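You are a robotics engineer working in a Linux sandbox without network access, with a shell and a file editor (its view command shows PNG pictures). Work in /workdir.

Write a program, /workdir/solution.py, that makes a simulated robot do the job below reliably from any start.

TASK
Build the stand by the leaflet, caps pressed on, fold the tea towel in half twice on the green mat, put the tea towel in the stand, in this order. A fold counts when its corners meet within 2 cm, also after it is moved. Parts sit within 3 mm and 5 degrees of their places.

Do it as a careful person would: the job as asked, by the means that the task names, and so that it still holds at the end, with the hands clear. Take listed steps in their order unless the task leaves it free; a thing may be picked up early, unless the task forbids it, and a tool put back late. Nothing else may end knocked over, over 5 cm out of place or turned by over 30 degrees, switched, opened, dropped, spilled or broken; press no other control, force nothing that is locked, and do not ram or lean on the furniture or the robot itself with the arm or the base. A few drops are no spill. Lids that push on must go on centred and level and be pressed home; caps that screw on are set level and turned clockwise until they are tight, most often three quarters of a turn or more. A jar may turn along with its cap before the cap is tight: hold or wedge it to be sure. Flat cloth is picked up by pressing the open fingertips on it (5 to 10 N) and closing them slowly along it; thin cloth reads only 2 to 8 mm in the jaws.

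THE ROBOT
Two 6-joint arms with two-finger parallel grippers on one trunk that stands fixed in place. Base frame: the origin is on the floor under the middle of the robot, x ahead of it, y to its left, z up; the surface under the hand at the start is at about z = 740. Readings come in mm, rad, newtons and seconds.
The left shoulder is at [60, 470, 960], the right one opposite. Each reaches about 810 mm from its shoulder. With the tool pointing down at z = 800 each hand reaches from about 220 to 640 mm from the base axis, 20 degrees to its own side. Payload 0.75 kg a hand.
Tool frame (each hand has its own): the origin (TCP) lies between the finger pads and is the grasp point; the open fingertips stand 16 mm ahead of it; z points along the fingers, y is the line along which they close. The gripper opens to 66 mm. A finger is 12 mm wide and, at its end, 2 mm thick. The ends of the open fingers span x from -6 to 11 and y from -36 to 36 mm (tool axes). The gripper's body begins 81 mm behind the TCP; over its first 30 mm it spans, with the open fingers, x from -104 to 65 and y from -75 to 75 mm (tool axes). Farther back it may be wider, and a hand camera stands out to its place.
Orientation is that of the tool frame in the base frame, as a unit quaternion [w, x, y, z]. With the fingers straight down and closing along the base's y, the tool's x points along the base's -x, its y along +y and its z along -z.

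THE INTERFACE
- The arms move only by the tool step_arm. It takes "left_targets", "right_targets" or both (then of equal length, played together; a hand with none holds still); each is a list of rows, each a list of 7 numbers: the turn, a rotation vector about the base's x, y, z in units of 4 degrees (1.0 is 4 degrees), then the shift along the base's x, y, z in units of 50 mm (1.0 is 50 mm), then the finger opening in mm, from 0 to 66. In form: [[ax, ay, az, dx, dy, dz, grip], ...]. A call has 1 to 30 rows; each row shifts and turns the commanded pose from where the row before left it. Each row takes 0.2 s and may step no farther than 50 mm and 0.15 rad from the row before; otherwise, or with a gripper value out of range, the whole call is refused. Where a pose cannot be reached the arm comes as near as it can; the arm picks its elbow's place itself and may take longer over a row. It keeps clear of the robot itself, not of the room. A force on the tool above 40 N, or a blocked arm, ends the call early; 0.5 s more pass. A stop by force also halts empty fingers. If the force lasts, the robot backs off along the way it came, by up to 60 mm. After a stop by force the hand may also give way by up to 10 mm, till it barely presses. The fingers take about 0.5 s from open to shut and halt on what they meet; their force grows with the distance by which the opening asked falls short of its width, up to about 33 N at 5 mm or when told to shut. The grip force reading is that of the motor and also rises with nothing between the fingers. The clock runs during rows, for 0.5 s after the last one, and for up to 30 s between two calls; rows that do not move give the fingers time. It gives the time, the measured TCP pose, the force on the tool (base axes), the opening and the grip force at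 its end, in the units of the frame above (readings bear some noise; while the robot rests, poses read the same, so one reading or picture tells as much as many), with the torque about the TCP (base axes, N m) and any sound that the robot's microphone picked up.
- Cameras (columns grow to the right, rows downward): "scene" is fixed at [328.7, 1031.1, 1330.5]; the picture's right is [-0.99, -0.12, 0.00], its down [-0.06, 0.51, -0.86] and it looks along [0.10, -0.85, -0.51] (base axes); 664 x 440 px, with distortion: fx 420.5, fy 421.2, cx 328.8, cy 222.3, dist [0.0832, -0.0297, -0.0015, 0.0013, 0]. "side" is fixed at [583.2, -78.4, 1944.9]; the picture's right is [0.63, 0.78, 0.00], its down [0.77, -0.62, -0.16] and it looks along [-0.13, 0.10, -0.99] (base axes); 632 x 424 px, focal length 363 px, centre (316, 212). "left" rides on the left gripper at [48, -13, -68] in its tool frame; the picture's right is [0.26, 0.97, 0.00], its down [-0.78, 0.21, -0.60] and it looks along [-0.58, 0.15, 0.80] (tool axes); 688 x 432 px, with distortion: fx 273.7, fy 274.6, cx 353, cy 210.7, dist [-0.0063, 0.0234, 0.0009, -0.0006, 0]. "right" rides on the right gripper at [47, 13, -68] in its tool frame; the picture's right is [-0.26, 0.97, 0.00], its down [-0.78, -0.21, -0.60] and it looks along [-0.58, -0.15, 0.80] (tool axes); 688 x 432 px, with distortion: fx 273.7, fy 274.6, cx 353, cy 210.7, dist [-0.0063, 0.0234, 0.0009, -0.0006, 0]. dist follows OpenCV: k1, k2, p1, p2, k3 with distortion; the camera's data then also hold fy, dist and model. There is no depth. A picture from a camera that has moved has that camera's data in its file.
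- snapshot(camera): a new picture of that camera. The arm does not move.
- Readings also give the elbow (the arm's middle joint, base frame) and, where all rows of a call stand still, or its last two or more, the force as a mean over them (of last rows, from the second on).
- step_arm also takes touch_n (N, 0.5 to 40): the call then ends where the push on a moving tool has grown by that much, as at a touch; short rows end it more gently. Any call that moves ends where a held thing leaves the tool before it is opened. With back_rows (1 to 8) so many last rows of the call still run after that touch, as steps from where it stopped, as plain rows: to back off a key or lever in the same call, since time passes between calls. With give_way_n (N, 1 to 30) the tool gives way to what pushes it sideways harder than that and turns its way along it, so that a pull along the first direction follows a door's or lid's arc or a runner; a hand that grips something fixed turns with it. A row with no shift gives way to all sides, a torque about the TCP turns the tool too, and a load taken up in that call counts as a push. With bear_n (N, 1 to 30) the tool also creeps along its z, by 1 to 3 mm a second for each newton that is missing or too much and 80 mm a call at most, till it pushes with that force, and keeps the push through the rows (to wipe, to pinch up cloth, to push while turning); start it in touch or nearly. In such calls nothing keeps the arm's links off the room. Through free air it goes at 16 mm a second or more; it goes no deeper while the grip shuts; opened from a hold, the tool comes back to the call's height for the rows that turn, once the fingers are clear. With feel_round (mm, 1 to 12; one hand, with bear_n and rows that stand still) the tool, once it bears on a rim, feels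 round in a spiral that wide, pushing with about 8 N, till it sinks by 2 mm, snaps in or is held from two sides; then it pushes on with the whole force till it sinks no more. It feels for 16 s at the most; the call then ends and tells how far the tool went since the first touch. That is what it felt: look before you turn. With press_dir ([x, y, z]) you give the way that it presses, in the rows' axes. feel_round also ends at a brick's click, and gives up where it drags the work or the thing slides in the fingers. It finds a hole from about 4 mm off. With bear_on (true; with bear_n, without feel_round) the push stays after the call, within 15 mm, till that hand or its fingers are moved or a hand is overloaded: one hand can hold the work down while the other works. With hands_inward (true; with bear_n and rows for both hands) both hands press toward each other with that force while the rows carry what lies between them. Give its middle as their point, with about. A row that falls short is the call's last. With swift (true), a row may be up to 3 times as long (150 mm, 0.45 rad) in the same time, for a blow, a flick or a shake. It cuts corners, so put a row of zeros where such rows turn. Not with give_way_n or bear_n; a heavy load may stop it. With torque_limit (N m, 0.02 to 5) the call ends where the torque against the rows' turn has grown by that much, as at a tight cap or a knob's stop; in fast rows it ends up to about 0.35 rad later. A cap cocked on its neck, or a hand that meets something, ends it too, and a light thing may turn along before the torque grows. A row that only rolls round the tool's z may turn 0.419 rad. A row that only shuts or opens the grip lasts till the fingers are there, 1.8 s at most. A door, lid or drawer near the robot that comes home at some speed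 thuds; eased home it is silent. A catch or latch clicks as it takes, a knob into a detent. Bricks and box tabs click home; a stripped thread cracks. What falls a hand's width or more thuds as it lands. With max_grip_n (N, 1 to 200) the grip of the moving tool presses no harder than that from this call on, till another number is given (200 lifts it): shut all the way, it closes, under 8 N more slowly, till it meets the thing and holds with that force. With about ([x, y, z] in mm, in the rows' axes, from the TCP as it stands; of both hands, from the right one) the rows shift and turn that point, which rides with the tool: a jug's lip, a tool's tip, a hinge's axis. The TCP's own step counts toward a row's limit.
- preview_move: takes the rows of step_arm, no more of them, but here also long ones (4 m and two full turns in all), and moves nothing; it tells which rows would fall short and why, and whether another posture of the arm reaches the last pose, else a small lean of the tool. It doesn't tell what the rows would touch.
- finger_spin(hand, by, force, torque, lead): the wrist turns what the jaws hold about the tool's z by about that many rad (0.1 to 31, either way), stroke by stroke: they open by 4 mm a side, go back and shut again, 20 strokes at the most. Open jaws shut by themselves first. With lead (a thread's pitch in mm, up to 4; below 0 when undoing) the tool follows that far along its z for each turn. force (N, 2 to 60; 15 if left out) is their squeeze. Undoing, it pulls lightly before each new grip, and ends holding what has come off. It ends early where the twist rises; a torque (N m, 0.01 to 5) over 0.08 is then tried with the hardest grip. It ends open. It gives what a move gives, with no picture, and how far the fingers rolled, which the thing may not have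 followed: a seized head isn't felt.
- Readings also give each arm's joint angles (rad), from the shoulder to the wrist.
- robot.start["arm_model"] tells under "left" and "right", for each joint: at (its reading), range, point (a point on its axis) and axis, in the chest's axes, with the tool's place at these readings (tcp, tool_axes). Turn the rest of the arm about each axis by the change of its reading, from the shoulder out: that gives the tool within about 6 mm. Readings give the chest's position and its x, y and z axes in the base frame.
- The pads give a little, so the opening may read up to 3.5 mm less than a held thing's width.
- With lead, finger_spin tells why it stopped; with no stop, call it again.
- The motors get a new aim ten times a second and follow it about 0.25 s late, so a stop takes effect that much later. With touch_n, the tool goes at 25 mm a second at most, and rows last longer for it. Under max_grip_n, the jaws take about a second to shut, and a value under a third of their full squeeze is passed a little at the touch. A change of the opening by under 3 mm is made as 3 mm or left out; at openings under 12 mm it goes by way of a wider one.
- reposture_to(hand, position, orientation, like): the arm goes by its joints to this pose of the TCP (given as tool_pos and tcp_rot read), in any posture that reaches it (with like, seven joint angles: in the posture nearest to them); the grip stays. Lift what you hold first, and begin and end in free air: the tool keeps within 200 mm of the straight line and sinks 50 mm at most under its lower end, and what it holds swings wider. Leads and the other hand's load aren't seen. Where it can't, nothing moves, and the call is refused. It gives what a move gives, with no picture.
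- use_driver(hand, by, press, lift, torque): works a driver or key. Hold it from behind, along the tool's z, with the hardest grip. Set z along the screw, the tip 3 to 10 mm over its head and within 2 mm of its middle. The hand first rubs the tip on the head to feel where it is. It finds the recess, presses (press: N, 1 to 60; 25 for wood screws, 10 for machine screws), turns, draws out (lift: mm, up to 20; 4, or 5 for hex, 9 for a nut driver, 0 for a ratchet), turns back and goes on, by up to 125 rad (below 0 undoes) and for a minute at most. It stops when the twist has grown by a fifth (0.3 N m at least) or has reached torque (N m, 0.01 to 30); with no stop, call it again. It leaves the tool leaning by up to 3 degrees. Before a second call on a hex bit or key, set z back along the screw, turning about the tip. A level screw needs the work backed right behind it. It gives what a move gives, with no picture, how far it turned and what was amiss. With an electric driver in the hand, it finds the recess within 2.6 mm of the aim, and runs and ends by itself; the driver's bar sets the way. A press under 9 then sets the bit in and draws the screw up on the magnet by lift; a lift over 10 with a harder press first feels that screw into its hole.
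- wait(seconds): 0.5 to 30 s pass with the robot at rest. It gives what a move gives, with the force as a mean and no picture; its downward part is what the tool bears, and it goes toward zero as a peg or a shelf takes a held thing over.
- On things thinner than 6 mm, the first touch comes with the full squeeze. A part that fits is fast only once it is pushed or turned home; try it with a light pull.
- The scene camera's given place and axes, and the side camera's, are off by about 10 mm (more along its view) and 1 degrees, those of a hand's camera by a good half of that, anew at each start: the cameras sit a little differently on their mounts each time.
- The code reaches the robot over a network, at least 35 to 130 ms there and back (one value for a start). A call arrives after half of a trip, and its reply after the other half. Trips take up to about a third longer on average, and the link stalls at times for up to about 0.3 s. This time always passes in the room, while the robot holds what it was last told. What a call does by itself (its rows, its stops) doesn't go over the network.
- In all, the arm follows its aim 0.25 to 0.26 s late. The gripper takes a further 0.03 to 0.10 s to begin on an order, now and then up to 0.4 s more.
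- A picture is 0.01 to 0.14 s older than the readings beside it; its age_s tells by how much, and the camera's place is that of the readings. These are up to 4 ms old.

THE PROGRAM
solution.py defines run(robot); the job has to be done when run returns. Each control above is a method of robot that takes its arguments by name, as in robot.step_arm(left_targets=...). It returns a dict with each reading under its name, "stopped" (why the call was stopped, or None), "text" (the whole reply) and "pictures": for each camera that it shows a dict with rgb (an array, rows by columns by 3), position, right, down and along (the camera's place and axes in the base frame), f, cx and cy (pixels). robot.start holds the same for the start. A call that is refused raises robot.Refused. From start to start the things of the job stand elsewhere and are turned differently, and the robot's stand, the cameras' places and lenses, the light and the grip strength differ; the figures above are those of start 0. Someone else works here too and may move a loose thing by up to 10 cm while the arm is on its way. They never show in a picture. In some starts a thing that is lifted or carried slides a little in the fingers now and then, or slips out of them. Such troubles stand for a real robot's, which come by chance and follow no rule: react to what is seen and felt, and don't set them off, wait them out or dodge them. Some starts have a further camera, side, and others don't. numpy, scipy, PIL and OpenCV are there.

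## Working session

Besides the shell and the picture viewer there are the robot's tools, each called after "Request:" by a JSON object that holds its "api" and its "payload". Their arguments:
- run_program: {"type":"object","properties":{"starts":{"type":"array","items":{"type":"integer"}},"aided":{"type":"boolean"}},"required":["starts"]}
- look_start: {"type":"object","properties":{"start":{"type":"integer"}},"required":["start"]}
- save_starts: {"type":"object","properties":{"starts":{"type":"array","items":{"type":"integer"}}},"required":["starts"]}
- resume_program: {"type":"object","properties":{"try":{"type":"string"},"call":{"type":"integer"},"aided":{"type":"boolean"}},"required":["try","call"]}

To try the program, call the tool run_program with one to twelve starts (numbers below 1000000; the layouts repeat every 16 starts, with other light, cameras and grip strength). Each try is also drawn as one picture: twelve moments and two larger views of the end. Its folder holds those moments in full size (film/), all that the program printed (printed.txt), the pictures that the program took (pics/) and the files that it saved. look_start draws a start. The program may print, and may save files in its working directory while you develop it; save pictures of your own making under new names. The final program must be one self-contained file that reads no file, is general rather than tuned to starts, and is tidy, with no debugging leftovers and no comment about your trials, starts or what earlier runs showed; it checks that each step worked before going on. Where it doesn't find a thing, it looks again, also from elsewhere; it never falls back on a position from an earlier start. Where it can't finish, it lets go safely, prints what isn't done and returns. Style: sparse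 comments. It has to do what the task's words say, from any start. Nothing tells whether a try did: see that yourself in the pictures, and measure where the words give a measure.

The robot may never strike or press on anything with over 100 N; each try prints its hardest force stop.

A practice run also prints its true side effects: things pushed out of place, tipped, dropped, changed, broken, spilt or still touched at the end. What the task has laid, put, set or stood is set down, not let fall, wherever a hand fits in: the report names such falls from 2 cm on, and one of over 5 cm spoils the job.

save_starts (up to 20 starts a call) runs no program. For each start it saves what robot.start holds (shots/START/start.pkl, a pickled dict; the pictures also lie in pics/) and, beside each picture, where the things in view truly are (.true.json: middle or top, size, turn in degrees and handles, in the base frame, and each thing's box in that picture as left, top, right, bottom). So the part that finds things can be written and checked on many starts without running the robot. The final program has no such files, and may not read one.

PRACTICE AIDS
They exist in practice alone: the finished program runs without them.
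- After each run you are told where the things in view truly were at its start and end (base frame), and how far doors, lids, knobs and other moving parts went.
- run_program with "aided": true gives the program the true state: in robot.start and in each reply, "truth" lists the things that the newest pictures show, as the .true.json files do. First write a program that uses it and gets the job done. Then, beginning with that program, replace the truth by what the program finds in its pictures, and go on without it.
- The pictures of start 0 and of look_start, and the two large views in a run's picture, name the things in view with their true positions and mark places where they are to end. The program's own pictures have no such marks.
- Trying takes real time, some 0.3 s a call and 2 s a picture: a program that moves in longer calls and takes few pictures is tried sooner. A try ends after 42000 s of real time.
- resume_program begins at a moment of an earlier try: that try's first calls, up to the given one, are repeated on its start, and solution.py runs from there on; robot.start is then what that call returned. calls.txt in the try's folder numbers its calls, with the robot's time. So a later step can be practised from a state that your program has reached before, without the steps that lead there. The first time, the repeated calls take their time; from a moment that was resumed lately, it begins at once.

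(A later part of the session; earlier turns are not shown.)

```bash
cd /workdir/dev && python3 - <<'E'
from lib import *
S=[s for s in shots('126_start155') if s.n<90 and s.arm.name=='right']
print([(s.n,s.tag) for s in S])
p=np.array([450,-200,760.]); ims=[];lab=[]
for s in S:
    u=s.project([p])[0]; d=norm(s.camera[:3,3]-p); r=int(273*95/d)
    if r<u[0]<688-r and r*0.6<u[1]<432-r*0.6 and s.clear[int(u[1]),int(u[0])]:
        im=cv2.getRectSubPix(s.rgb,(2*r,2*r),tuple(map(float,u))); ims.append(cv2.resize(im,(420,420),interpolation=cv2.INTER_CUBIC)); lab.append(f'{s.n} {s.camera[:3,3].round()}')
st=start(11)['pictures']['side']; im=st['rgb']
ims=ims[:5]+[cv2.resize(im[60:380,130:450],(420,420),interpolation=cv2.INTER_CUBIC)]
grid(ims,cols=3,labels=lab[:len(ims)-1]+['side'])
E
grep -E "^(PEEK|BAR|TAKE|TROUBLE|TOWEL|STAND)" ../runs/122_start155/log.txt | head -12 | cut -c1-150; echo; grep -E "^(PEEK|BAR|TAKE|TROUBLE|TOWEL|STAND)" ../runs/111_start11/log.txt | head -8 | cut -c1-150
```

```text
[(23, 'cal'), (25, 'cal'), (27, 'cal'), (29, 'cal'), (31, 'cal'), (33, 'cal'), (35, 'cal'), (37, 'cal'), (39, 'cal'), (42, 'survey'), (45, 'survey'), (55, 'towel'), (57, 'towel'), (59, 'towel'), (66, 'survey'), (68, 'survey'), (70, 'bar'), (86, 'stand'), (88, 'stand')]
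PEEK 61 towel [[274,176,741],[357,-210,762],[629,-169,741],[547,223,741]] gaps [273,47,0] [272,41,-21]
TOWEL [453.   0. 741.] 10.0 0.75 home [454.    33.88 741.  ]
PEEK 76 towel [[274,176,741],[357,-210,762],[629,-169,741],[547,223,741]] gaps [273,47,0] [272,41,-21]
TOWEL [459.  33. 741.] 8.0 0.73 home [454.    33.88 741.  ]
PEEK 100 towel [[297,217,741],[362,-176,741],[605,-144,741],[571,244,741]] gaps [274,27,0] [243,32,0]
TOWEL [450.  33. 741.] 0.0 0.7 home [454.    33.88 741.  ]
PEEK 124 towel [[307,234,741],[351,-165,741],[582,-165,741],[584,233,741]] gaps [277,-1,0] [231,0,0]
BAR price board [ 435.24 -267.38  752.19] 91.81 0.59 1
BAR price board [ 437.28 -267.    752.03] 92.87 0.32 1
BAR price board [ 434.92 -267.31  752.3 ] 91.78 0.81 1
TAKE right price board 6.9 [-0.83 -2.11 47.23] [-0.  0.]
STAND [ 440.73 -312.15  751.88] -1.85 0.7182508 moved [ 1.7   0.26 -0.24] [0.04 0.09 0.02]

TOWEL [453.   0. 741.] 10.0 0.75 home [454.    34.61 741.  ]
PEEK 61 towel [[274,176,741],[357,-210,762],[629,-169,741],[547,223,741]] gaps [273,47,0] [272,41,-21]
TOWEL [459.  33. 741.] 8.0 0.7 home [454.    34.61 741.  ]
PEEK 85 towel [[296,216,741],[368,-177,741],[603,-148,741],[569,247,741]] gaps [273,31,0] [235,29,0]
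TOWEL [444.  33. 741.] -2.0 0.64 home [454.    34.61 741.  ]
PEEK 108 towel [[306,226,741],[362,-171,741],[577,-167,741],[584,233,741]] gaps [278,7,0] [215,4,0]
PEEK 116 room [[306,226,741],[362,-171,741],[577,-167,741],[584,233,741]] gaps [278,7,0] [215,4,0]
TOWEL [444.  33. 741.] -2.0 0.64 home [390.    34.61 741.  ]
```

View /workdir/view/a.png

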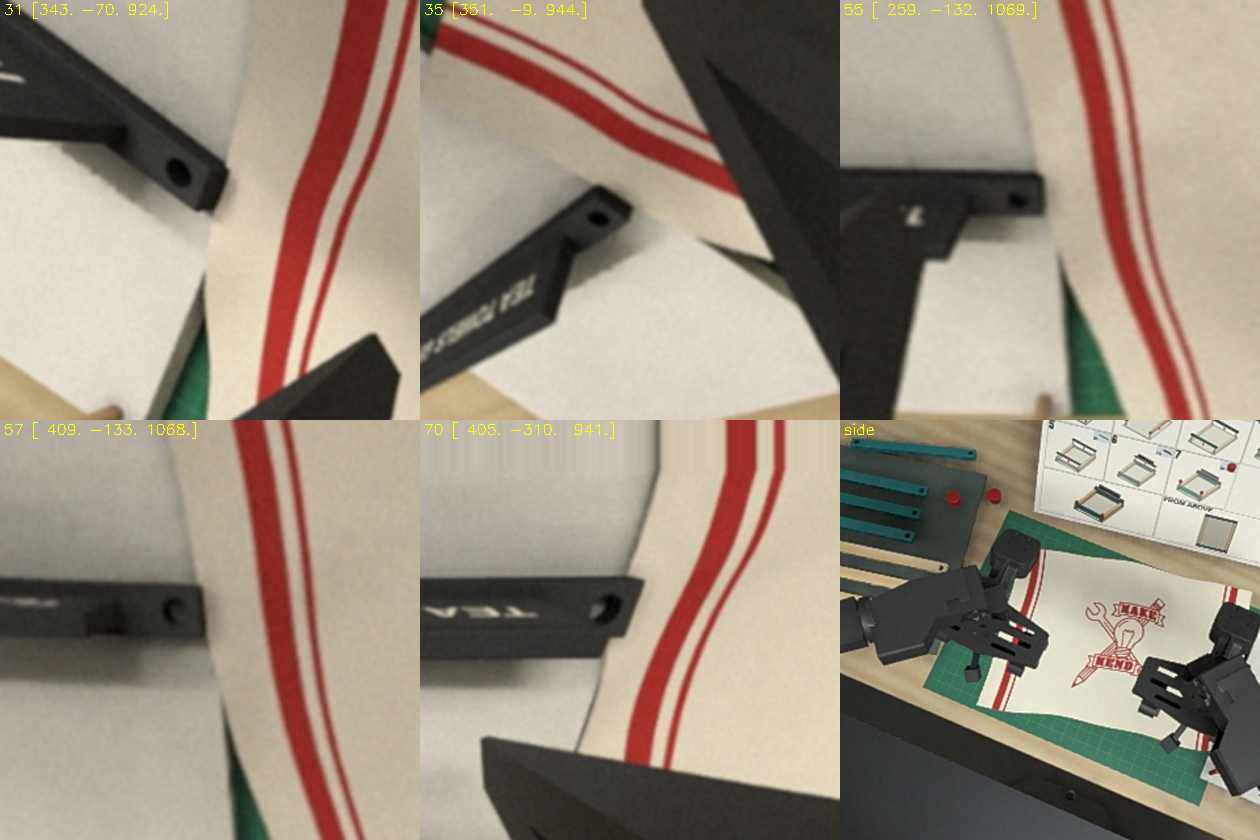

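```bash
cd /workdir/dev && python3 - <<'E'
from lib import *
for r in ('036_start11','076_start27','079_start27','122_start155','126_start155','126_start27'):
    print('==',r); last=None; k=0
    try:
      for e in raw_records(r):
        if e[0]!='shot' or e[1]>260: continue
        T={t['name']:t for t in e[8] or []}
        c=T.get('tea towel',{}).get('own_corners'); b=T.get('price board')
        if c is None: continue
        key=np.array(c)
        if last is None or np.abs(key-last).max()>4:
            print(e[1],e[2],e[3],str(key.astype(int).tolist()).replace(' ',''),T['tea towel']['top_z'],b and (b['centre'],b['yaw'],b['tilt'])); last=key; k+=1
            if k>4: break
    except Exception as x: print(x)
E
python3 - <<'E'
import sys; sys.path.insert(0,'/workdir/dev')
from lib import *
S=[s for s in shots('122_start155') if 75<s.n<175 and s.arm.name=='right']
print([(s.n,s.tag) for s in S])
p=np.array([445,-175,760.]); ims=[];lab=[]
for s in S:
    u=s.project([p])[0]; d=norm(s.camera[:3,3]-p); r=int(273*130/d)
    if r*0.6<u[0]<688-r*0.6 and r*0.4<u[1]<432-r*0.6 and s.clear[int(u[1]),int(u[0])]:
        im=cv2.getRectSubPix(s.rgb,(2*r,2*r),tuple(map(float,u))); ims.append(cv2.resize(im,(330,330),interpolation=cv2.INTER_CUBIC)); lab.append(f'{s.n} {s.camera[:3,3].round()}')
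grid(ims[:8],cols=4,labels=lab)
E
```

```text
== 036_start11
[Errno 2] No such file or directory: '/workdir/runs/036_start11/log.pkl'
== 076_start27
4 cal left [[274,176,741],[357,-210,762],[628,-169,741],[547,223,741]] 762.0 ([446.0, -311.0, 778.0], -92.0, 0)
69 towel left [[238,235,741],[273,-163,741],[541,-156,741],[515,245,741]] 748.0 ([395.0, -288.0, 759.0], -79.0, 97)
== 079_start27
4 cal left [[274,176,741],[357,-210,762],[628,-169,741],[547,223,741]] 762.0 ([446.0, -311.0, 778.0], -92.0, 0)
70 towel left [[245,225,741],[291,-172,741],[544,-152,741],[521,235,741]] 762.0 ([408.0, -265.0, 778.0], -76.0, 0)
120 stand right [[245,225,741],[283,-172,741],[544,-153,741],[521,235,741]] 757.0 ([439.0, -504.0, 766.0], 178.0, 0)
== 122_start155
4 cal left [[274,176,741],[357,-210,762],[629,-169,741],[547,223,741]] 762.0 ([446.0, -311.0, 778.0], -92.0, 0)
86 towel left [[297,217,741],[362,-176,741],[605,-144,741],[571,244,741]] 759.0 ([445.0, -274.0, 778.0], -92.0, 0)
109 towel left [[307,234,741],[351,-165,741],[582,-165,741],[584,233,741]] 761.0 ([440.0, -265.0, 778.0], -88.0, 0)
159 stand right [[278,143,741],[385,-215,741],[593,-216,741],[553,177,741]] 773.0 ([439.0, -502.0, 766.0], 179.0, 0)
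== 126_start155
4 cal left [[274,176,741],[357,-210,762],[629,-169,741],[547,223,741]] 762.0 ([446.0, -311.0, 778.0], -92.0, 0)
86 stand right [[283,35,741],[542,3,744],[505,-122,741],[493,143,741]] 805.0 ([437.0, -504.0, 766.0], 178.0, 0)
94 towel left [[283,34,741],[542,3,744],[505,-122,741],[505,150,741]] 805.0 ([437.0, -504.0, 766.0], 178.0, 0)
== 126_start27
4 cal left [[274,176,741],[357,-210,762],[628,-169,741],[547,223,741]] 762.0 ([446.0, -311.0, 778.0], -92.0, 0)
84 stand right [[283,32,741],[503,37,746],[445,-62,775],[495,138,741]] 798.0 ([437.0, -503.0, 766.0], 178.0, 0)
92 towel left [[281,27,741],[504,54,763],[446,-58,775],[516,146,741]] 791.0 ([437.0, -503.0, 766.0], 178.0, 0)
[(94, 'towel'), (96, 'towel'), (98, 'towel'), (117, 'towel'), (119, 'towel'), (122, 'towel'), (132, 'survey'), (134, 'survey'), (136, 'bar'), (139, 'bar'), (143, 'bar'), (159, 'stand'), (161, 'stand')]
```

View /workdir/view/a.png

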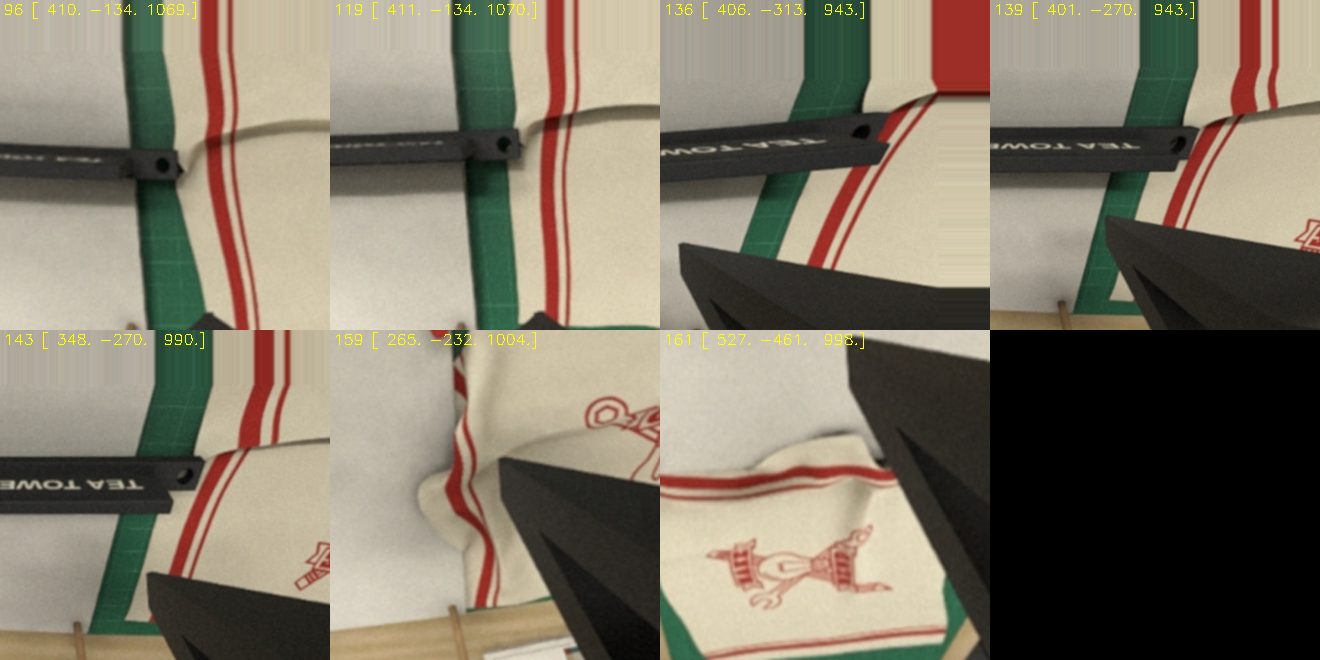

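```bash
cd /workdir && cat > dev/e63.py <<'E'
def trial(self, v):
    arm = self.right
    self.survey_stand()
    pose = self.measure(arm, BOARD, self.stand @ frame(axes=ACROSS))
    out = self.stand[:3, 1]
    end = pose[:3, 3] + 110 * out
    if v in (0, 1, 4):
        spot = at_height(end + (115 if v < 4 else 260) * out, CLOTH)
        self.left.grip = 8
        self.hold_down(self.left, over(self.left, spot, self.left.natural_heading(spot), rad(10)), 8)
    held = self.take(arm, BOARD, pose)
    g = arm.goal
    def pk(tag):
        peek(self, tag); say('   F', arm.force, self.left.force, (arm.pose - g)[:3, 3], [t['top_z'] for t in self.truth if t['name'] == 'tea towel']); self.shoot(arm, tag)
    pk('taken')
    if v in (0, 4):
        for d in (10, 20, 30, 40):
            self.move(arm, shifted(g, -d * out + 3 * UP), speed=4); pk(f'p{d}')
    if v == 1:
        for d in (20, 40, 60, 80):
            self.move(arm, raised(g, d), speed=8); pk(f'u{d}')
    if v == 2:
        for d in (40, 80, 120):
            self.move(arm, raised(g, d), speed=20); pk(f'u{d}')
    if v == 3:
        c = end + 17 * UP
        self.move(arm, raised(g, 12), *[frame(c, spin(out * rad(a))) @ shifted(raised(g, 12), -c) for a in (30, -30, 30, -30, 0)], speed=150); pk('rolled')
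        self.move(arm, raised(g, 60), speed=20); pk('u60')
    if v == 5:
        x = self.stand[:3, 0]
        self.move(arm, raised(g, 8), shifted(g, 8 * UP + 25 * out), *[shifted(g, 8 * UP + 25 * out + a * x) for a in (30, -30, 30, -30, 0)], speed=100); pk('swept')
        self.move(arm, shifted(g, 60 * UP + 25 * out), speed=20); pk('u60')
    self.move(arm, shifted(g, -40 * out + 12 * UP), speed=15); pk('away40')
    self.move(arm, shifted(g, -70 * out + 12 * UP), speed=15); pk('away70')
def run(robot):
    try:
        job = Job(robot)
        job.prepare()
        trial(job, start_number() // 16 % 6)
    except Exception:
        say(traceback.format_exc())
E
python3 dev/build.py dev/devtools.py dev/e63.py
```

```text
(no output)
```

Request:
{"api": "run_program", "payload": {"starts": [11,27,43,59,75,91], "aided": true}}

```text
start 11: the program ran to its end; ended at 118 s after 75 calls; force stops 0; side effects: stand header is still touched; tea towel is still touched; picture: runs/140_start11/film.png
truly, at the start (base frame, mm): stand middle [446.0, -311.0, 779.0], turned -92.0 degrees; long slat middle [307.0, 431.0, 754.0], turned -80.0 degrees; long slat middle [349.0, 439.0, 754.0], turned -80.0 degrees; long slat middle [391.0, 447.0, 754.0], turned -80.0 degrees; long slat middle [433.0, 455.0, 754.0], turned -80.0 degrees; short slat middle [468.0, 502.0, 754.0], turned -80.0 degrees; short slat middle [510.0, 510.0, 754.0], turned -80.0 degrees; short slat middle [552.0, 517.0, 754.0], turned -80.0 degrees; short slat middle [639.0, 470.0, 751.0], turned -72.0 degrees; price board middle [446.0, -311.0, 778.0], turned -92.0 degrees; dowel cap middle [578.0, 361.0, 758.0], turned 63.0 degrees; dowel cap middle [614.0, 301.0, 749.0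], turned -111.0 degrees; tea towel middle [456.0, 2.0, 741.0], its own corners [[274.0, 176.0, 741.0], [357.0, -210.0, 762.0], [629.0, -169.0, 741.0], [547.0, 223.0, 741.0]], 100% lying open; green mat top [435.0, 30.0, 740.0], turned -90.0 degrees; stand top [446.0, -311.0, 752.0], turned -92.0 degrees; slat board middle [454.0, 459.0, 744.0], turned -80.0 degrees
truly, at the end (base frame, mm): stand middle [446.0, -311.0, 779.0], turned -92.0 degrees; long slat middle [307.0, 431.0, 754.0], turned -80.0 degrees; long slat middle [349.0, 439.0, 754.0], turned -80.0 degrees; long slat middle [391.0, 447.0, 754.0], turned -80.0 degrees; long slat middle [433.0, 455.0, 754.0], turned -80.0 degrees; short slat middle [468.0, 502.0, 754.0], turned -80.0 degrees; short slat middle [510.0, 510.0, 754.0], turned -80.0 degrees; short slat middle [552.0, 517.0, 754.0], turned -80.0 degrees; short slat middle [639.0, 470.0, 751.0], turned -72.0 degrees; price board middle [444.0, -382.0, 792.0], turned -92.0 degrees; dowel cap middle [578.0, 361.0, 758.0], turned 63.0 degrees; dowel cap middle [614.0, 301.0, 749.0], turned -111.0 degrees; tea towel middle [450.0, -25.0, 743.0], its own corners [[270.0, 140.0, 741.0], [360.0, -231.0, 754.0], [599.0, -201.0, 741.0], [542.0, 192.0, 741.0]], 96% lying open; green mat top [435.0, 30.0, 740.0], turned -90.0 degrees; stand top [446.0, -311.0, 752.0], turned -92.0 degrees; stand leaflet middle [742.0, 35.0, 873.0], turned -82.0 degrees

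start 27: the program ran to its end; ended at 120 s after 76 calls; force stops 0; side effects: stand header is still touched; tea towel is still touched; picture: runs/140_start27/film.png
truly, at the start (base frame, mm): stand middle [446.0, -311.0, 779.0], turned -92.0 degrees; long slat middle [307.0, 431.0, 754.0], turned -80.0 degrees; long slat middle [349.0, 439.0, 754.0], turned -80.0 degrees; long slat middle [391.0, 447.0, 754.0], turned -80.0 degrees; long slat middle [433.0, 454.0, 754.0], turned -80.0 degrees; short slat middle [468.0, 502.0, 754.0], turned -80.0 degrees; short slat middle [510.0, 509.0, 754.0], turned -80.0 degrees; short slat middle [552.0, 517.0, 754.0], turned -80.0 degrees; short slat middle [639.0, 469.0, 751.0], turned -72.0 degrees; price board middle [446.0, -311.0, 778.0], turned -92.0 degrees; dowel cap middle [578.0, 361.0, 758.0], turned 63.0 degrees; dowel cap middle [614.0, 301.0, 749.0], turned -111.0 degrees; tea towel middle [456.0, 2.0, 741.0], its own corners [[274.0, 176.0, 741.0], [357.0, -210.0, 762.0], [628.0, -169.0, 741.0], [547.0, 223.0, 741.0]], 100% lying open; green mat top [435.0, 30.0, 740.0], turned -90.0 degrees; stand top [446.0, -311.0, 752.0], turned -92.0 degrees; slat board middle [455.0, 458.0, 744.0], turned -80.0 degrees
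truly, at the end (base frame, mm): stand middle [446.0, -311.0, 779.0], turned -92.0 degrees; long slat middle [307.0, 431.0, 754.0], turned -80.0 degrees; long slat middle [349.0, 439.0, 754.0], turned -80.0 degrees; long slat middle [391.0, 447.0, 754.0], turned -80.0 degrees; long slat middle [433.0, 454.0, 754.0], turned -80.0 degrees; short slat middle [468.0, 502.0, 754.0], turned -80.0 degrees; short slat middle [510.0, 509.0, 754.0], turned -80.0 degrees; short slat middle [552.0, 517.0, 754.0], turned -80.0 degrees; short slat middle [639.0, 469.0, 751.0], turned -72.0 degrees; price board middle [443.0, -382.0, 792.0], turned -92.0 degrees; dowel cap middle [578.0, 361.0, 758.0], turned 63.0 degrees; dowel cap middle [614.0, 301.0, 749.0], turned -111.0 degrees; tea towel middle [456.0, 0.0, 741.0], its own corners [[274.0, 174.0, 741.0], [357.0, -206.0, 765.0], [626.0, -173.0, 741.0], [548.0, 221.0, 741.0]], 100% lying open; green mat top [435.0, 30.0, 740.0], turned -90.0 degrees; stand top [446.0, -311.0, 752.0], turned -92.0 degrees; stand leaflet middle [742.0, 34.0, 873.0], turned -82.0 degrees

start 43: the program ran to its end; ended at 113 s after 70 calls; force stops 0; side effects: stand header is still touched; picture: runs/140_start43/film.png
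truly, at the start (base frame, mm): stand middle [446.0, -311.0, 779.0], turned -92.0 degrees; long slat middle [307.0, 431.0, 754.0], turned -80.0 degrees; long slat middle [349.0, 439.0, 754.0], turned -80.0 degrees; long slat middle [391.0, 447.0, 754.0], turned -80.0 degrees; long slat middle [433.0, 454.0, 754.0], turned -80.0 degrees; short slat middle [468.0, 502.0, 754.0], turned -80.0 degrees; short slat middle [510.0, 509.0, 754.0], turned -80.0 degrees; short slat middle [552.0, 517.0, 754.0], turned -80.0 degrees; short slat middle [639.0, 469.0, 751.0], turned -72.0 degrees; price board middle [446.0, -311.0, 778.0], turned -92.0 degrees; dowel cap middle [578.0, 361.0, 758.0], turned 63.0 degrees; dowel cap middle [614.0, 301.0, 749.0], turned -111.0 degrees; tea towel middle [456.0, 2.0, 741.0], its own corners [[274.0, 176.0, 741.0], [357.0, -210.0, 762.0], [628.0, -169.0, 741.0], [547.0, 223.0, 741.0]], 100% lying open; green mat top [435.0, 30.0, 740.0], turned -90.0 degrees; stand top [446.0, -311.0, 752.0], turned -92.0 degrees; slat board middle [455.0, 458.0, 744.0], turned -80.0 degrees
truly, at the end (base frame, mm): stand middle [446.0, -311.0, 779.0], turned -92.0 degrees; long slat middle [307.0, 431.0, 754.0], turned -80.0 degrees; long slat middle [349.0, 439.0, 754.0], turned -80.0 degrees; long slat middle [391.0, 447.0, 754.0], turned -80.0 degrees; long slat middle [433.0, 454.0, 754.0], turned -80.0 degrees; short slat middle [468.0, 502.0, 754.0], turned -80.0 degrees; short slat middle [510.0, 509.0, 754.0], turned -80.0 degrees; short slat middle [552.0, 517.0, 754.0], turned -80.0 degrees; short slat middle [639.0, 469.0, 751.0], turned -72.0 degrees; price board middle [443.0, -381.0, 789.0], turned -91.0 degrees; dowel cap middle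 [578.0, 361.0, 758.0], turned 63.0 degrees; dowel cap middle [614.0, 301.0, 749.0], turned -111.0 degrees; tea towel middle [450.0, -69.0, 746.0], its own corners [[271.0, 96.0, 741.0], [420.0, -260.0, 753.0], [597.0, -196.0, 792.0], [528.0, 152.0, 741.0]], 90% lying open; green mat top [435.0, 30.0, 740.0], turned -90.0 degrees; stand top [446.0, -311.0, 752.0], turned -92.0 degrees; slat board middle [455.0, 458.0, 744.0], turned -80.0 degrees

start 59: the program ran to its end; ended at 114 s after 69 calls; force stops 0; side effects: stand header is still touched; picture: runs/140_start59/film.png
truly, at the start (base frame, mm): stand middle [446.0, -311.0, 779.0], turned -92.0 degrees; long slat middle [307.0, 431.0, 754.0], turned -80.0 degrees; long slat middle [349.0, 439.0, 754.0], turned -80.0 degrees; long slat middle [391.0, 447.0, 754.0], turned -80.0 degrees; long slat middle [433.0, 454.0, 754.0], turned -80.0 degrees; short slat middle [468.0, 502.0, 754.0], turned -80.0 degrees; short slat middle [510.0, 509.0, 754.0], turned -80.0 degrees; short slat middle [552.0, 517.0, 754.0], turned -80.0 degrees; short slat middle [639.0, 469.0, 751.0], turned -72.0 degrees; price board middle [446.0, -311.0, 778.0], turned -92.0 degrees; dowel cap middle [578.0, 361.0, 758.0], turned 63.0 degrees; dowel cap middle [614.0, 301.0, 749.0], turned -111.0 degrees; tea towel middle [456.0, 2.0, 741.0], its own corners [[274.0, 176.0, 741.0], [357.0, -210.0, 762.0], [628.0, -169.0, 741.0], [547.0, 223.0, 741.0]], 100% lying open; green mat top [435.0, 30.0, 740.0], turned -90.0 degrees; stand top [446.0, -311.0, 752.0], turned -92.0 degrees; slat board middle [455.0, 458.0, 744.0], turned -80.0 degrees
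truly, at the end (base frame, mm): stand middle [446.0, -311.0, 779.0], turned -92.0 degrees; long slat middle [307.0, 431.0, 754.0], turned -80.0 degrees; long slat middle [349.0, 439.0, 754.0], turned -80.0 degrees; long slat middle [391.0, 447.0, 754.0], turned -80.0 degrees; long slat middle [433.0, 454.0, 754.0], turned -80.0 degrees; short slat middle [468.0, 502.0, 754.0], turned -80.0 degrees; short slat middle [510.0, 509.0, 754.0], turned -80.0 degrees; short slat middle [552.0, 517.0, 754.0], turned -80.0 degrees; short slat middle [639.0, 469.0, 751.0], turned -72.0 degrees; price board middle [443.0, -383.0, 789.0], turned -92.0 degrees; dowel cap middle [578.0, 361.0, 758.0], turned 63.0 degrees; dowel cap middle [614.0, 301.0, 749.0], turned -111.0 degrees; tea towel middle [449.0, -70.0, 745.0], its own corners [[264.0, 101.0, 741.0], [357.0, -288.0, 753.0], [605.0, -199.0, 748.0], [536.0, 152.0, 741.0]], 100% lying open; green mat top [435.0, 30.0, 740.0], turned -90.0 degrees; stand top [446.0, -311.0, 752.0], turned -92.0 degrees; slat board middle [455.0, 458.0, 744.0], turned -80.0 degrees

start 75: the program ran to its end; ended at 119 s after 79 calls; force stops 0; side effects: stand header is still touched; tea towel is still touched; picture: runs/140_start75/film.png
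truly, at the start (base frame, mm): stand middle [446.0, -311.0, 779.0], turned -92.0 degrees; long slat middle [307.0, 431.0, 754.0], turned -80.0 degrees; long slat middle [349.0, 439.0, 754.0], turned -80.0 degrees; long slat middle [391.0, 447.0, 754.0], turned -80.0 degrees; long slat middle [433.0, 454.0, 754.0], turned -80.0 degrees; short slat middle [468.0, 502.0, 754.0], turned -80.0 degrees; short slat middle [510.0, 509.0, 754.0], turned -80.0 degrees; short slat middle [552.0, 517.0, 754.0], turned -80.0 degrees; short slat middle [639.0, 469.0, 751.0], turned -72.0 degrees; price board middle [446.0, -311.0, 778.0], turned -92.0 degrees; dowel cap middle [578.0, 361.0, 758.0], turned 63.0 degrees; dowel cap middle [614.0, 301.0, 749.0], turned -111.0 degrees; tea towel middle [456.0, 2.0, 741.0], its own corners [[274.0, 176.0, 741.0], [357.0, -210.0, 762.0], [628.0, -169.0, 741.0], [547.0, 223.0, 741.0]], 100% lying open; green mat top [435.0, 30.0, 740.0], turned -90.0 degrees; stand top [446.0, -311.0, 752.0], turned -92.0 degrees
truly, at the end (base frame, mm): stand middle [446.0, -311.0, 779.0], turned -92.0 degrees; long slat middle [307.0, 431.0, 754.0], turned -80.0 degrees; long slat middle [349.0, 439.0, 754.0], turned -80.0 degrees; long slat middle [391.0, 447.0, 754.0], turned -80.0 degrees; long slat middle [433.0, 454.0, 754.0], turned -80.0 degrees; short slat middle [468.0, 502.0, 754.0], turned -80.0 degrees; short slat middle [510.0, 509.0, 754.0], turned -80.0 degrees; short slat middle [552.0, 517.0, 754.0], turned -80.0 degrees; short slat middle [639.0, 469.0, 751.0], turned -72.0 degrees; price board middle [442.0, -381.0, 791.0], turned -93.0 degrees; dowel cap middle [578.0, 361.0, 758.0], turned 63.0 degrees; dowel cap middle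 [614.0, 301.0, 749.0], turned -111.0 degrees; tea towel middle [455.0, 0.0, 742.0], its own corners [[277.0, 163.0, 741.0], [446.0, -161.0, 741.0], [599.0, -183.0, 741.0], [549.0, 214.0, 741.0]], 90% lying open; green mat top [435.0, 30.0, 740.0], turned -90.0 degrees; stand top [446.0, -311.0, 752.0], turned -92.0 degrees; stand leaflet middle [742.0, 34.0, 873.0], turned -82.0 degrees

start 91: the program ran to its end; ended at 107 s after 69 calls; force stops 0; side effects: stand header is still touched; picture: runs/140_start91/film.png
truly, at the start (base frame, mm): stand middle [446.0, -311.0, 779.0], turned -92.0 degrees; long slat middle [307.0, 431.0, 754.0], turned -80.0 degrees; long slat middle [349.0, 439.0, 754.0], turned -80.0 degrees; long slat middle [391.0, 447.0, 754.0], turned -80.0 degrees; long slat middle [433.0, 454.0, 754.0], turned -80.0 degrees; short slat middle [468.0, 502.0, 754.0], turned -80.0 degrees; short slat middle [510.0, 509.0, 754.0], turned -80.0 degrees; short slat middle [552.0, 517.0, 754.0], turned -80.0 degrees; short slat middle [639.0, 469.0, 751.0], turned -72.0 degrees; price board middle [446.0, -311.0, 778.0], turned -92.0 degrees; dowel cap middle [578.0, 361.0, 758.0], turned 63.0 degrees; dowel cap middle [614.0, 301.0, 749.0], turned -111.0 degrees; tea towel middle [456.0, 2.0, 741.0], its own corners [[274.0, 176.0, 741.0], [357.0, -210.0, 762.0], [628.0, -169.0, 741.0], [547.0, 223.0, 741.0]], 100% lying open; green mat top [435.0, 30.0, 740.0], turned -90.0 degrees; stand top [446.0, -311.0, 752.0], turned -92.0 degrees; slat board middle [455.0, 458.0, 744.0], turned -80.0 degrees
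truly, at the end (base frame, mm): stand middle [446.0, -311.0, 779.0], turned -92.0 degrees; long slat middle [307.0, 431.0, 754.0], turned -80.0 degrees; long slat middle [349.0, 439.0, 754.0], turned -80.0 degrees; long slat middle [391.0, 447.0, 754.0], turned -80.0 degrees; long slat middle [433.0, 454.0, 754.0], turned -80.0 degrees; short slat middle [468.0, 502.0, 754.0], turned -80.0 degrees; short slat middle [510.0, 509.0, 754.0], turned -80.0 degrees; short slat middle [552.0, 517.0, 754.0], turned -80.0 degrees; short slat middle [639.0, 469.0, 751.0], turned -72.0 degrees; price board middle [442.0, -380.0, 792.0], turned -92.0 degrees; dowel cap middle [578.0, 361.0, 758.0], turned 63.0 degrees; dowel cap middle [614.0, 301.0, 749.0], turned -111.0 degrees; tea towel middle [450.0, -67.0, 745.0], its own corners [[263.0, 101.0, 741.0], [438.0, -205.0, 753.0], [608.0, -201.0, 792.0], [535.0, 154.0, 741.0]], 97% lying open; green mat top [435.0, 30.0, 740.0], turned -90.0 degrees; stand top [446.0, -311.0, 752.0], turned -92.0 degrees; slat board middle [455.0, 458.0, 744.0], turned -80.0 degrees
```

```bash
cd /workdir && for s in 11 27 75; do echo == $s; grep -E "^(PEEK|   F )" runs/140_start$s/log.txt | sed 's/ gaps.*//' | paste - - | sed 's/  */ /g' | cut -c6-190; done
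```

```text
== 11
56 taken [[274,175,741],[357,-208,763],[628,-171,741],[547,222,741]]	 F [-0.4 -0.8 1.2] [-1.3 1.1 13.7] [-1. -0.57 -2.01] [763.0]
59 p10 [[273,169,741],[356,-207,766],[622,-177,741],[547,218,741]]	 F [ 3.5 3.8 -2.5] [-1. 1.3 14.4] [-2.45 -8.47 2.05] [766.0]
62 p20 [[274,165,741],[356,-208,765],[616,-181,741],[547,214,741]]	 F [ 3.1 6. -3.2] [-1. 0.4 14.1] [ -2.25 -12.47 1.89] [765.0]
65 p30 [[274,160,741],[354,-207,766],[610,-185,741],[547,210,741]]	 F [ 3.5 8.8 -4.4] [ 0.8 -2.1 13.3] [ -4.07 -16.73 2.91] [767.0]
68 p40 [[273,154,741],[351,-206,769],[605,-192,741],[546,204,741]]	 F [ 4.2 10.1 -4.2] [ 0.9 -3.5 11. ] [ -4.97 -23.01 3.01] [769.0]
71 away40 [[273,152,741],[351,-205,771],[603,-193,741],[546,203,741]]	 F [ 0.5 8.9 -5.2] [ 0.7 -4.7 11.6] [ -5.25 -22.99 11.08] [773.0]
74 away70 [[270,140,741],[360,-231,754],[599,-201,741],[542,192,741]]	 F [ 4.5 2.3 -2.2] [-2.4 -1.3 14. ] [ -2.28 -72.19 12.01] [771.0]
== 27
56 taken [[274,175,741],[357,-209,763],[629,-171,741],[546,222,741]]	 F [-0.4 -0.3 1.3] [-0.8 0.4 16.4] [-1.76 1.34 -1.69] [763.0]
59 u20 [[274,174,741],[357,-207,765],[626,-173,741],[548,221,741]]	 F [-0.7 0.3 -2.8] [-0.9 1.6 16. ] [-2.09 1.24 17.85] [765.0]
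62 u40 [[274,174,741],[357,-207,765],[626,-173,741],[548,221,741]]	 F [ 0.9 -0.8 -2.9] [ 0.1 1.3 16.8] [-0.8 0.91 38.7 ] [765.0]
65 u60 [[274,174,741],[357,-207,765],[626,-173,741],[548,221,741]]	 F [ 0.4 -0.8 -2.8] [ 0.4 1.3 16.2] [-1.28 0.77 57.26] [765.0]
68 u80 [[274,174,741],[357,-206,765],[626,-173,741],[548,221,741]]	 F [ 0.7 -0.5 -2.8] [-0.4 1.7 16.7] [-0.14 1.5 77.7 ] [765.0]
72 away40 [[274,174,741],[357,-206,765],[626,-173,741],[548,221,741]]	 F [0.4 1.4 0.4] [-0.5 1. 17.3] [ -3.37 -40.53 11.6 ] [765.0]
75 away70 [[274,174,741],[357,-206,765],[626,-173,741],[548,221,741]]	 F [ 3.6 0.8 -2.6] [ 0.4 0.9 16.5] [ -4.05 -70.58 11.6 ] [765.0]
== 75
60 taken [[274,176,741],[357,-210,762],[628,-170,741],[547,223,741]]	 F [1.3 0.6 3.7] [-4.6 6.1 18.7] [-0.59 -1.19 -1.48] [762.0]
63 p10 [[275,169,741],[355,-207,765],[623,-173,741],[547,220,741]]	 F [ 3.1 2. -3.2] [-4.9 4.9 18. ] [-1.22 -8.72 1.51] [765.0]
66 p20 [[276,156,741],[356,-206,769],[611,-180,741],[546,216,741]]	 F [ 3.5 3.6 -2.5] [-3.7 5.5 18. ] [ -1.6 -17.35 2.43] [769.0]
69 p30 [[277,148,741],[355,-203,771],[604,-184,741],[546,212,741]]	 F [ 3.6 5.9 -3. ] [-3.3 4.3 16.9] [ -3.24 -23.36 3.33] [771.0]
72 p40 [[278,141,741],[354,-213,769],[600,-186,741],[546,209,741]]	 F [ 3.8 6.4 -2.7] [-2.3 0.7 15.6] [ -3.5 -28.67 3.53] [769.0]
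75 away40 [[277,163,741],[446,-161,741],[599,-183,741],[549,214,741]]	 F [ 0.5 0.2 -2.4] [-1.6 2.7 16.3] [ -0.96 -43.63 11.16] [765.0]
78 away70 [[277,163,741],[446,-161,741],[599,-183,741],[549,214,741]]	 F [ 4.2 1.9 -2.5] [-2.8 2.5 16.7] [ -2.84 -71.85 11.74] [765.0]
```

```bash
cd /workdir && sed -i 's|trial(job, start_number() // 16 % 6)|trial(job, 1)|' dev/e63.py && python3 dev/build.py dev/devtools.py dev/e63.py
```

```text
(no output)
```

Request:
{"api": "run_program", "payload": {"starts": [11,43,59,75,91], "aided": true}}

```text
start 11: the program ran to its end; ended at 124 s after 76 calls; force stops 0; side effects: stand header is still touched; tea towel is still touched; picture: runs/141_start11/film.png
truly, at the start (base frame, mm): stand middle [446.0, -311.0, 779.0], turned -92.0 degrees; long slat middle [307.0, 431.0, 754.0], turned -80.0 degrees; long slat middle [349.0, 439.0, 754.0], turned -80.0 degrees; long slat middle [391.0, 447.0, 754.0], turned -80.0 degrees; long slat middle [433.0, 455.0, 754.0], turned -80.0 degrees; short slat middle [468.0, 502.0, 754.0], turned -80.0 degrees; short slat middle [510.0, 510.0, 754.0], turned -80.0 degrees; short slat middle [552.0, 517.0, 754.0], turned -80.0 degrees; short slat middle [639.0, 470.0, 751.0], turned -72.0 degrees; price board middle [446.0, -311.0, 778.0], turned -92.0 degrees; dowel cap middle [578.0, 361.0, 758.0], turned 63.0 degrees; dowel cap middle [614.0, 301.0, 749.0], turned -111.0 degrees; tea towel middle [456.0, 2.0, 741.0], its own corners [[274.0, 176.0, 741.0], [357.0, -210.0, 762.0], [629.0, -169.0, 741.0], [547.0, 223.0, 741.0]], 100% lying open; green mat top [435.0, 30.0, 740.0], turned -90.0 degrees; stand top [446.0, -311.0, 752.0], turned -92.0 degrees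; slat board middle [454.0, 459.0, 744.0], turned -80.0 degrees
truly, at the end (base frame, mm): stand middle [446.0, -311.0, 779.0], turned -92.0 degrees; long slat middle [307.0, 431.0, 754.0], turned -80.0 degrees; long slat middle [349.0, 439.0, 754.0], turned -80.0 degrees; long slat middle [391.0, 447.0, 754.0], turned -80.0 degrees; long slat middle [433.0, 455.0, 754.0], turned -80.0 degrees; short slat middle [468.0, 502.0, 754.0], turned -80.0 degrees; short slat middle [510.0, 510.0, 754.0], turned -80.0 degrees; short slat middle [552.0, 517.0, 754.0], turned -80.0 degrees; short slat middle [639.0, 470.0, 751.0], turned -72.0 degrees; price board middle [442.0, -381.0, 791.0], turned -91.0 degrees; dowel cap middle [578.0, 361.0, 758.0], turned 63.0 degrees; dowel cap middle [614.0, 301.0, 749.0], turned -111.0 degrees; tea towel middle [456.0, 0.0, 741.0], its own corners [[274.0, 175.0, 741.0], [357.0, -207.0, 764.0], [626.0, -172.0, 741.0], [547.0, 222.0, 741.0]], 100% lying open; green mat top [435.0, 30.0, 740.0], turned -90.0 degrees; stand top [446.0, -311.0, 752.0], turned -92.0 degrees; stand leaflet middle [742.0, 35.0, 873.0], turned -82.0 degrees

start 43: the program ran to its end; ended at 124 s after 76 calls; force stops 0; side effects: stand header is still touched; tea towel is still touched; picture: runs/141_start43/film.png
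truly, at the start (base frame, mm): stand middle [446.0, -311.0, 779.0], turned -92.0 degrees; long slat middle [307.0, 431.0, 754.0], turned -80.0 degrees; long slat middle [349.0, 439.0, 754.0], turned -80.0 degrees; long slat middle [391.0, 447.0, 754.0], turned -80.0 degrees; long slat middle [433.0, 454.0, 754.0], turned -80.0 degrees; short slat middle [468.0, 502.0, 754.0], turned -80.0 degrees; short slat middle [510.0, 509.0, 754.0], turned -80.0 degrees; short slat middle [552.0, 517.0, 754.0], turned -80.0 degrees; short slat middle [639.0, 469.0, 751.0], turned -72.0 degrees; price board middle [446.0, -311.0, 778.0], turned -92.0 degrees; dowel cap middle [578.0, 361.0, 758.0], turned 63.0 degrees; dowel cap middle [614.0, 301.0, 749.0], turned -111.0 degrees; tea towel middle [456.0, 2.0, 741.0], its own corners [[274.0, 176.0, 741.0], [357.0, -210.0, 762.0], [628.0, -169.0, 741.0], [547.0, 223.0, 741.0]], 100% lying open; green mat top [435.0, 30.0, 740.0], turned -90.0 degrees; stand top [446.0, -311.0, 752.0], turned -92.0 degrees; slat board middle [455.0, 458.0, 744.0], turned -80.0 degrees
truly, at the end (base frame, mm): stand middle [446.0, -311.0, 779.0], turned -92.0 degrees; long slat middle [307.0, 431.0, 754.0], turned -80.0 degrees; long slat middle [349.0, 439.0, 754.0], turned -80.0 degrees; long slat middle [391.0, 447.0, 754.0], turned -80.0 degrees; long slat middle [433.0, 454.0, 754.0], turned -80.0 degrees; short slat middle [468.0, 502.0, 754.0], turned -80.0 degrees; short slat middle [510.0, 509.0, 754.0], turned -80.0 degrees; short slat middle [552.0, 517.0, 754.0], turned -80.0 degrees; short slat middle [639.0, 469.0, 751.0], turned -72.0 degrees; price board middle [441.0, -381.0, 792.0], turned -91.0 degrees; dowel cap middle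 [578.0, 361.0, 758.0], turned 63.0 degrees; dowel cap middle [614.0, 301.0, 749.0], turned -111.0 degrees; tea towel middle [456.0, -2.0, 741.0], its own corners [[275.0, 173.0, 741.0], [354.0, -206.0, 764.0], [623.0, -175.0, 741.0], [548.0, 219.0, 741.0]], 100% lying open; green mat top [435.0, 30.0, 740.0], turned -90.0 degrees; stand top [446.0, -311.0, 752.0], turned -92.0 degrees; stand leaflet middle [742.0, 34.0, 873.0], turned -82.0 degrees

start 59: the program ran to its end; ended at 124 s after 78 calls; force stops 0; side effects: stand header is still touched; tea towel is still touched; picture: runs/141_start59/film.png
truly, at the start (base frame, mm): stand middle [446.0, -311.0, 779.0], turned -92.0 degrees; long slat middle [307.0, 431.0, 754.0], turned -80.0 degrees; long slat middle [349.0, 439.0, 754.0], turned -80.0 degrees; long slat middle [391.0, 447.0, 754.0], turned -80.0 degrees; long slat middle [433.0, 454.0, 754.0], turned -80.0 degrees; short slat middle [468.0, 502.0, 754.0], turned -80.0 degrees; short slat middle [510.0, 509.0, 754.0], turned -80.0 degrees; short slat middle [552.0, 517.0, 754.0], turned -80.0 degrees; short slat middle [639.0, 469.0, 751.0], turned -72.0 degrees; price board middle [446.0, -311.0, 778.0], turned -92.0 degrees; dowel cap middle [578.0, 361.0, 758.0], turned 63.0 degrees; dowel cap middle [614.0, 301.0, 749.0], turned -111.0 degrees; tea towel middle [456.0, 2.0, 741.0], its own corners [[274.0, 176.0, 741.0], [357.0, -210.0, 762.0], [628.0, -169.0, 741.0], [547.0, 223.0, 741.0]], 100% lying open; green mat top [435.0, 30.0, 740.0], turned -90.0 degrees; stand top [446.0, -311.0, 752.0], turned -92.0 degrees; slat board middle [455.0, 458.0, 744.0], turned -80.0 degrees
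truly, at the end (base frame, mm): stand middle [446.0, -311.0, 779.0], turned -92.0 degrees; long slat middle [307.0, 431.0, 754.0], turned -80.0 degrees; long slat middle [349.0, 439.0, 754.0], turned -80.0 degrees; long slat middle [391.0, 447.0, 754.0], turned -80.0 degrees; long slat middle [433.0, 454.0, 754.0], turned -80.0 degrees; short slat middle [468.0, 502.0, 754.0], turned -80.0 degrees; short slat middle [510.0, 509.0, 754.0], turned -80.0 degrees; short slat middle [552.0, 517.0, 754.0], turned -80.0 degrees; short slat middle [639.0, 469.0, 751.0], turned -72.0 degrees; price board middle [442.0, -379.0, 790.0], turned -92.0 degrees; dowel cap middle [578.0, 361.0, 758.0], turned 63.0 degrees; dowel cap middle [614.0, 301.0, 749.0], turned -111.0 degrees; tea towel middle [456.0, 0.0, 741.0], its own corners [[274.0, 174.0, 741.0], [358.0, -207.0, 765.0], [626.0, -173.0, 741.0], [547.0, 221.0, 741.0]], 100% lying open; green mat top [435.0, 30.0, 740.0], turned -90.0 degrees; stand top [446.0, -311.0, 752.0], turned -92.0 degrees; stand leaflet middle [742.0, 34.0, 873.0], turned -82.0 degrees

start 75: the program ran to its end; ended at 124 s after 80 calls; force stops 0; side effects: stand header is still touched; tea towel is still touched; picture: runs/141_start75/film.png
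truly, at the start (base frame, mm): stand middle [446.0, -311.0, 779.0], turned -92.0 degrees; long slat middle [307.0, 431.0, 754.0], turned -80.0 degrees; long slat middle [349.0, 439.0, 754.0], turned -80.0 degrees; long slat middle [391.0, 447.0, 754.0], turned -80.0 degrees; long slat middle [433.0, 454.0, 754.0], turned -80.0 degrees; short slat middle [468.0, 502.0, 754.0], turned -80.0 degrees; short slat middle [510.0, 509.0, 754.0], turned -80.0 degrees; short slat middle [552.0, 517.0, 754.0], turned -80.0 degrees; short slat middle [639.0, 469.0, 751.0], turned -72.0 degrees; price board middle [446.0, -311.0, 778.0], turned -92.0 degrees; dowel cap middle [578.0, 361.0, 758.0], turned 63.0 degrees; dowel cap middle [614.0, 301.0, 749.0], turned -111.0 degrees; tea towel middle [456.0, 2.0, 741.0], its own corners [[274.0, 176.0, 741.0], [357.0, -210.0, 762.0], [628.0, -169.0, 741.0], [547.0, 223.0, 741.0]], 100% lying open; green mat top [435.0, 30.0, 740.0], turned -90.0 degrees; stand top [446.0, -311.0, 752.0], turned -92.0 degrees
truly, at the end (base frame, mm): stand middle [446.0, -311.0, 779.0], turned -92.0 degrees; long slat middle [307.0, 431.0, 754.0], turned -80.0 degrees; long slat middle [349.0, 439.0, 754.0], turned -80.0 degrees; long slat middle [391.0, 447.0, 754.0], turned -80.0 degrees; long slat middle [433.0, 454.0, 754.0], turned -80.0 degrees; short slat middle [468.0, 502.0, 754.0], turned -80.0 degrees; short slat middle [510.0, 509.0, 754.0], turned -80.0 degrees; short slat middle [552.0, 517.0, 754.0], turned -80.0 degrees; short slat middle [639.0, 469.0, 751.0], turned -72.0 degrees; price board middle [442.0, -378.0, 791.0], turned -92.0 degrees; dowel cap middle [578.0, 361.0, 758.0], turned 63.0 degrees; dowel cap middle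 [614.0, 301.0, 749.0], turned -111.0 degrees; tea towel middle [456.0, -1.0, 741.0], its own corners [[274.0, 174.0, 741.0], [358.0, -208.0, 765.0], [627.0, -173.0, 741.0], [547.0, 221.0, 741.0]], 100% lying open; green mat top [435.0, 30.0, 740.0], turned -90.0 degrees; stand top [446.0, -311.0, 752.0], turned -92.0 degrees; stand leaflet middle [742.0, 34.0, 873.0], turned -82.0 degrees

start 91: the program ran to its end; ended at 120 s after 76 calls; force stops 0; side effects: stand header is still touched; tea towel is still touched; picture: runs/141_start91/film.png
truly, at the start (base frame, mm): stand middle [446.0, -311.0, 779.0], turned -92.0 degrees; long slat middle [307.0, 431.0, 754.0], turned -80.0 degrees; long slat middle [349.0, 439.0, 754.0], turned -80.0 degrees; long slat middle [391.0, 447.0, 754.0], turned -80.0 degrees; long slat middle [433.0, 454.0, 754.0], turned -80.0 degrees; short slat middle [468.0, 502.0, 754.0], turned -80.0 degrees; short slat middle [510.0, 509.0, 754.0], turned -80.0 degrees; short slat middle [552.0, 517.0, 754.0], turned -80.0 degrees; short slat middle [639.0, 469.0, 751.0], turned -72.0 degrees; price board middle [446.0, -311.0, 778.0], turned -92.0 degrees; dowel cap middle [578.0, 361.0, 758.0], turned 63.0 degrees; dowel cap middle [614.0, 301.0, 749.0], turned -111.0 degrees; tea towel middle [456.0, 2.0, 741.0], its own corners [[274.0, 176.0, 741.0], [357.0, -210.0, 762.0], [628.0, -169.0, 741.0], [547.0, 223.0, 741.0]], 100% lying open; green mat top [435.0, 30.0, 740.0], turned -90.0 degrees; stand top [446.0, -311.0, 752.0], turned -92.0 degrees; slat board middle [455.0, 458.0, 744.0], turned -80.0 degrees
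truly, at the end (base frame, mm): stand middle [446.0, -311.0, 779.0], turned -92.0 degrees; long slat middle [307.0, 431.0, 754.0], turned -80.0 degrees; long slat middle [349.0, 439.0, 754.0], turned -80.0 degrees; long slat middle [391.0, 447.0, 754.0], turned -80.0 degrees; long slat middle [433.0, 454.0, 754.0], turned -80.0 degrees; short slat middle [468.0, 502.0, 754.0], turned -80.0 degrees; short slat middle [510.0, 509.0, 754.0], turned -80.0 degrees; short slat middle [552.0, 517.0, 754.0], turned -80.0 degrees; short slat middle [639.0, 469.0, 751.0], turned -72.0 degrees; price board middle [442.0, -381.0, 793.0], turned -92.0 degrees; dowel cap middle [578.0, 361.0, 758.0], turned 63.0 degrees; dowel cap middle [614.0, 301.0, 749.0], turned -111.0 degrees; tea towel middle [456.0, -1.0, 741.0], its own corners [[274.0, 174.0, 741.0], [357.0, -207.0, 765.0], [627.0, -173.0, 741.0], [547.0, 221.0, 741.0]], 100% lying open; green mat top [435.0, 30.0, 740.0], turned -90.0 degrees; stand top [446.0, -311.0, 752.0], turned -92.0 degrees; stand leaflet middle [742.0, 34.0, 873.0], turned -82.0 degrees
```

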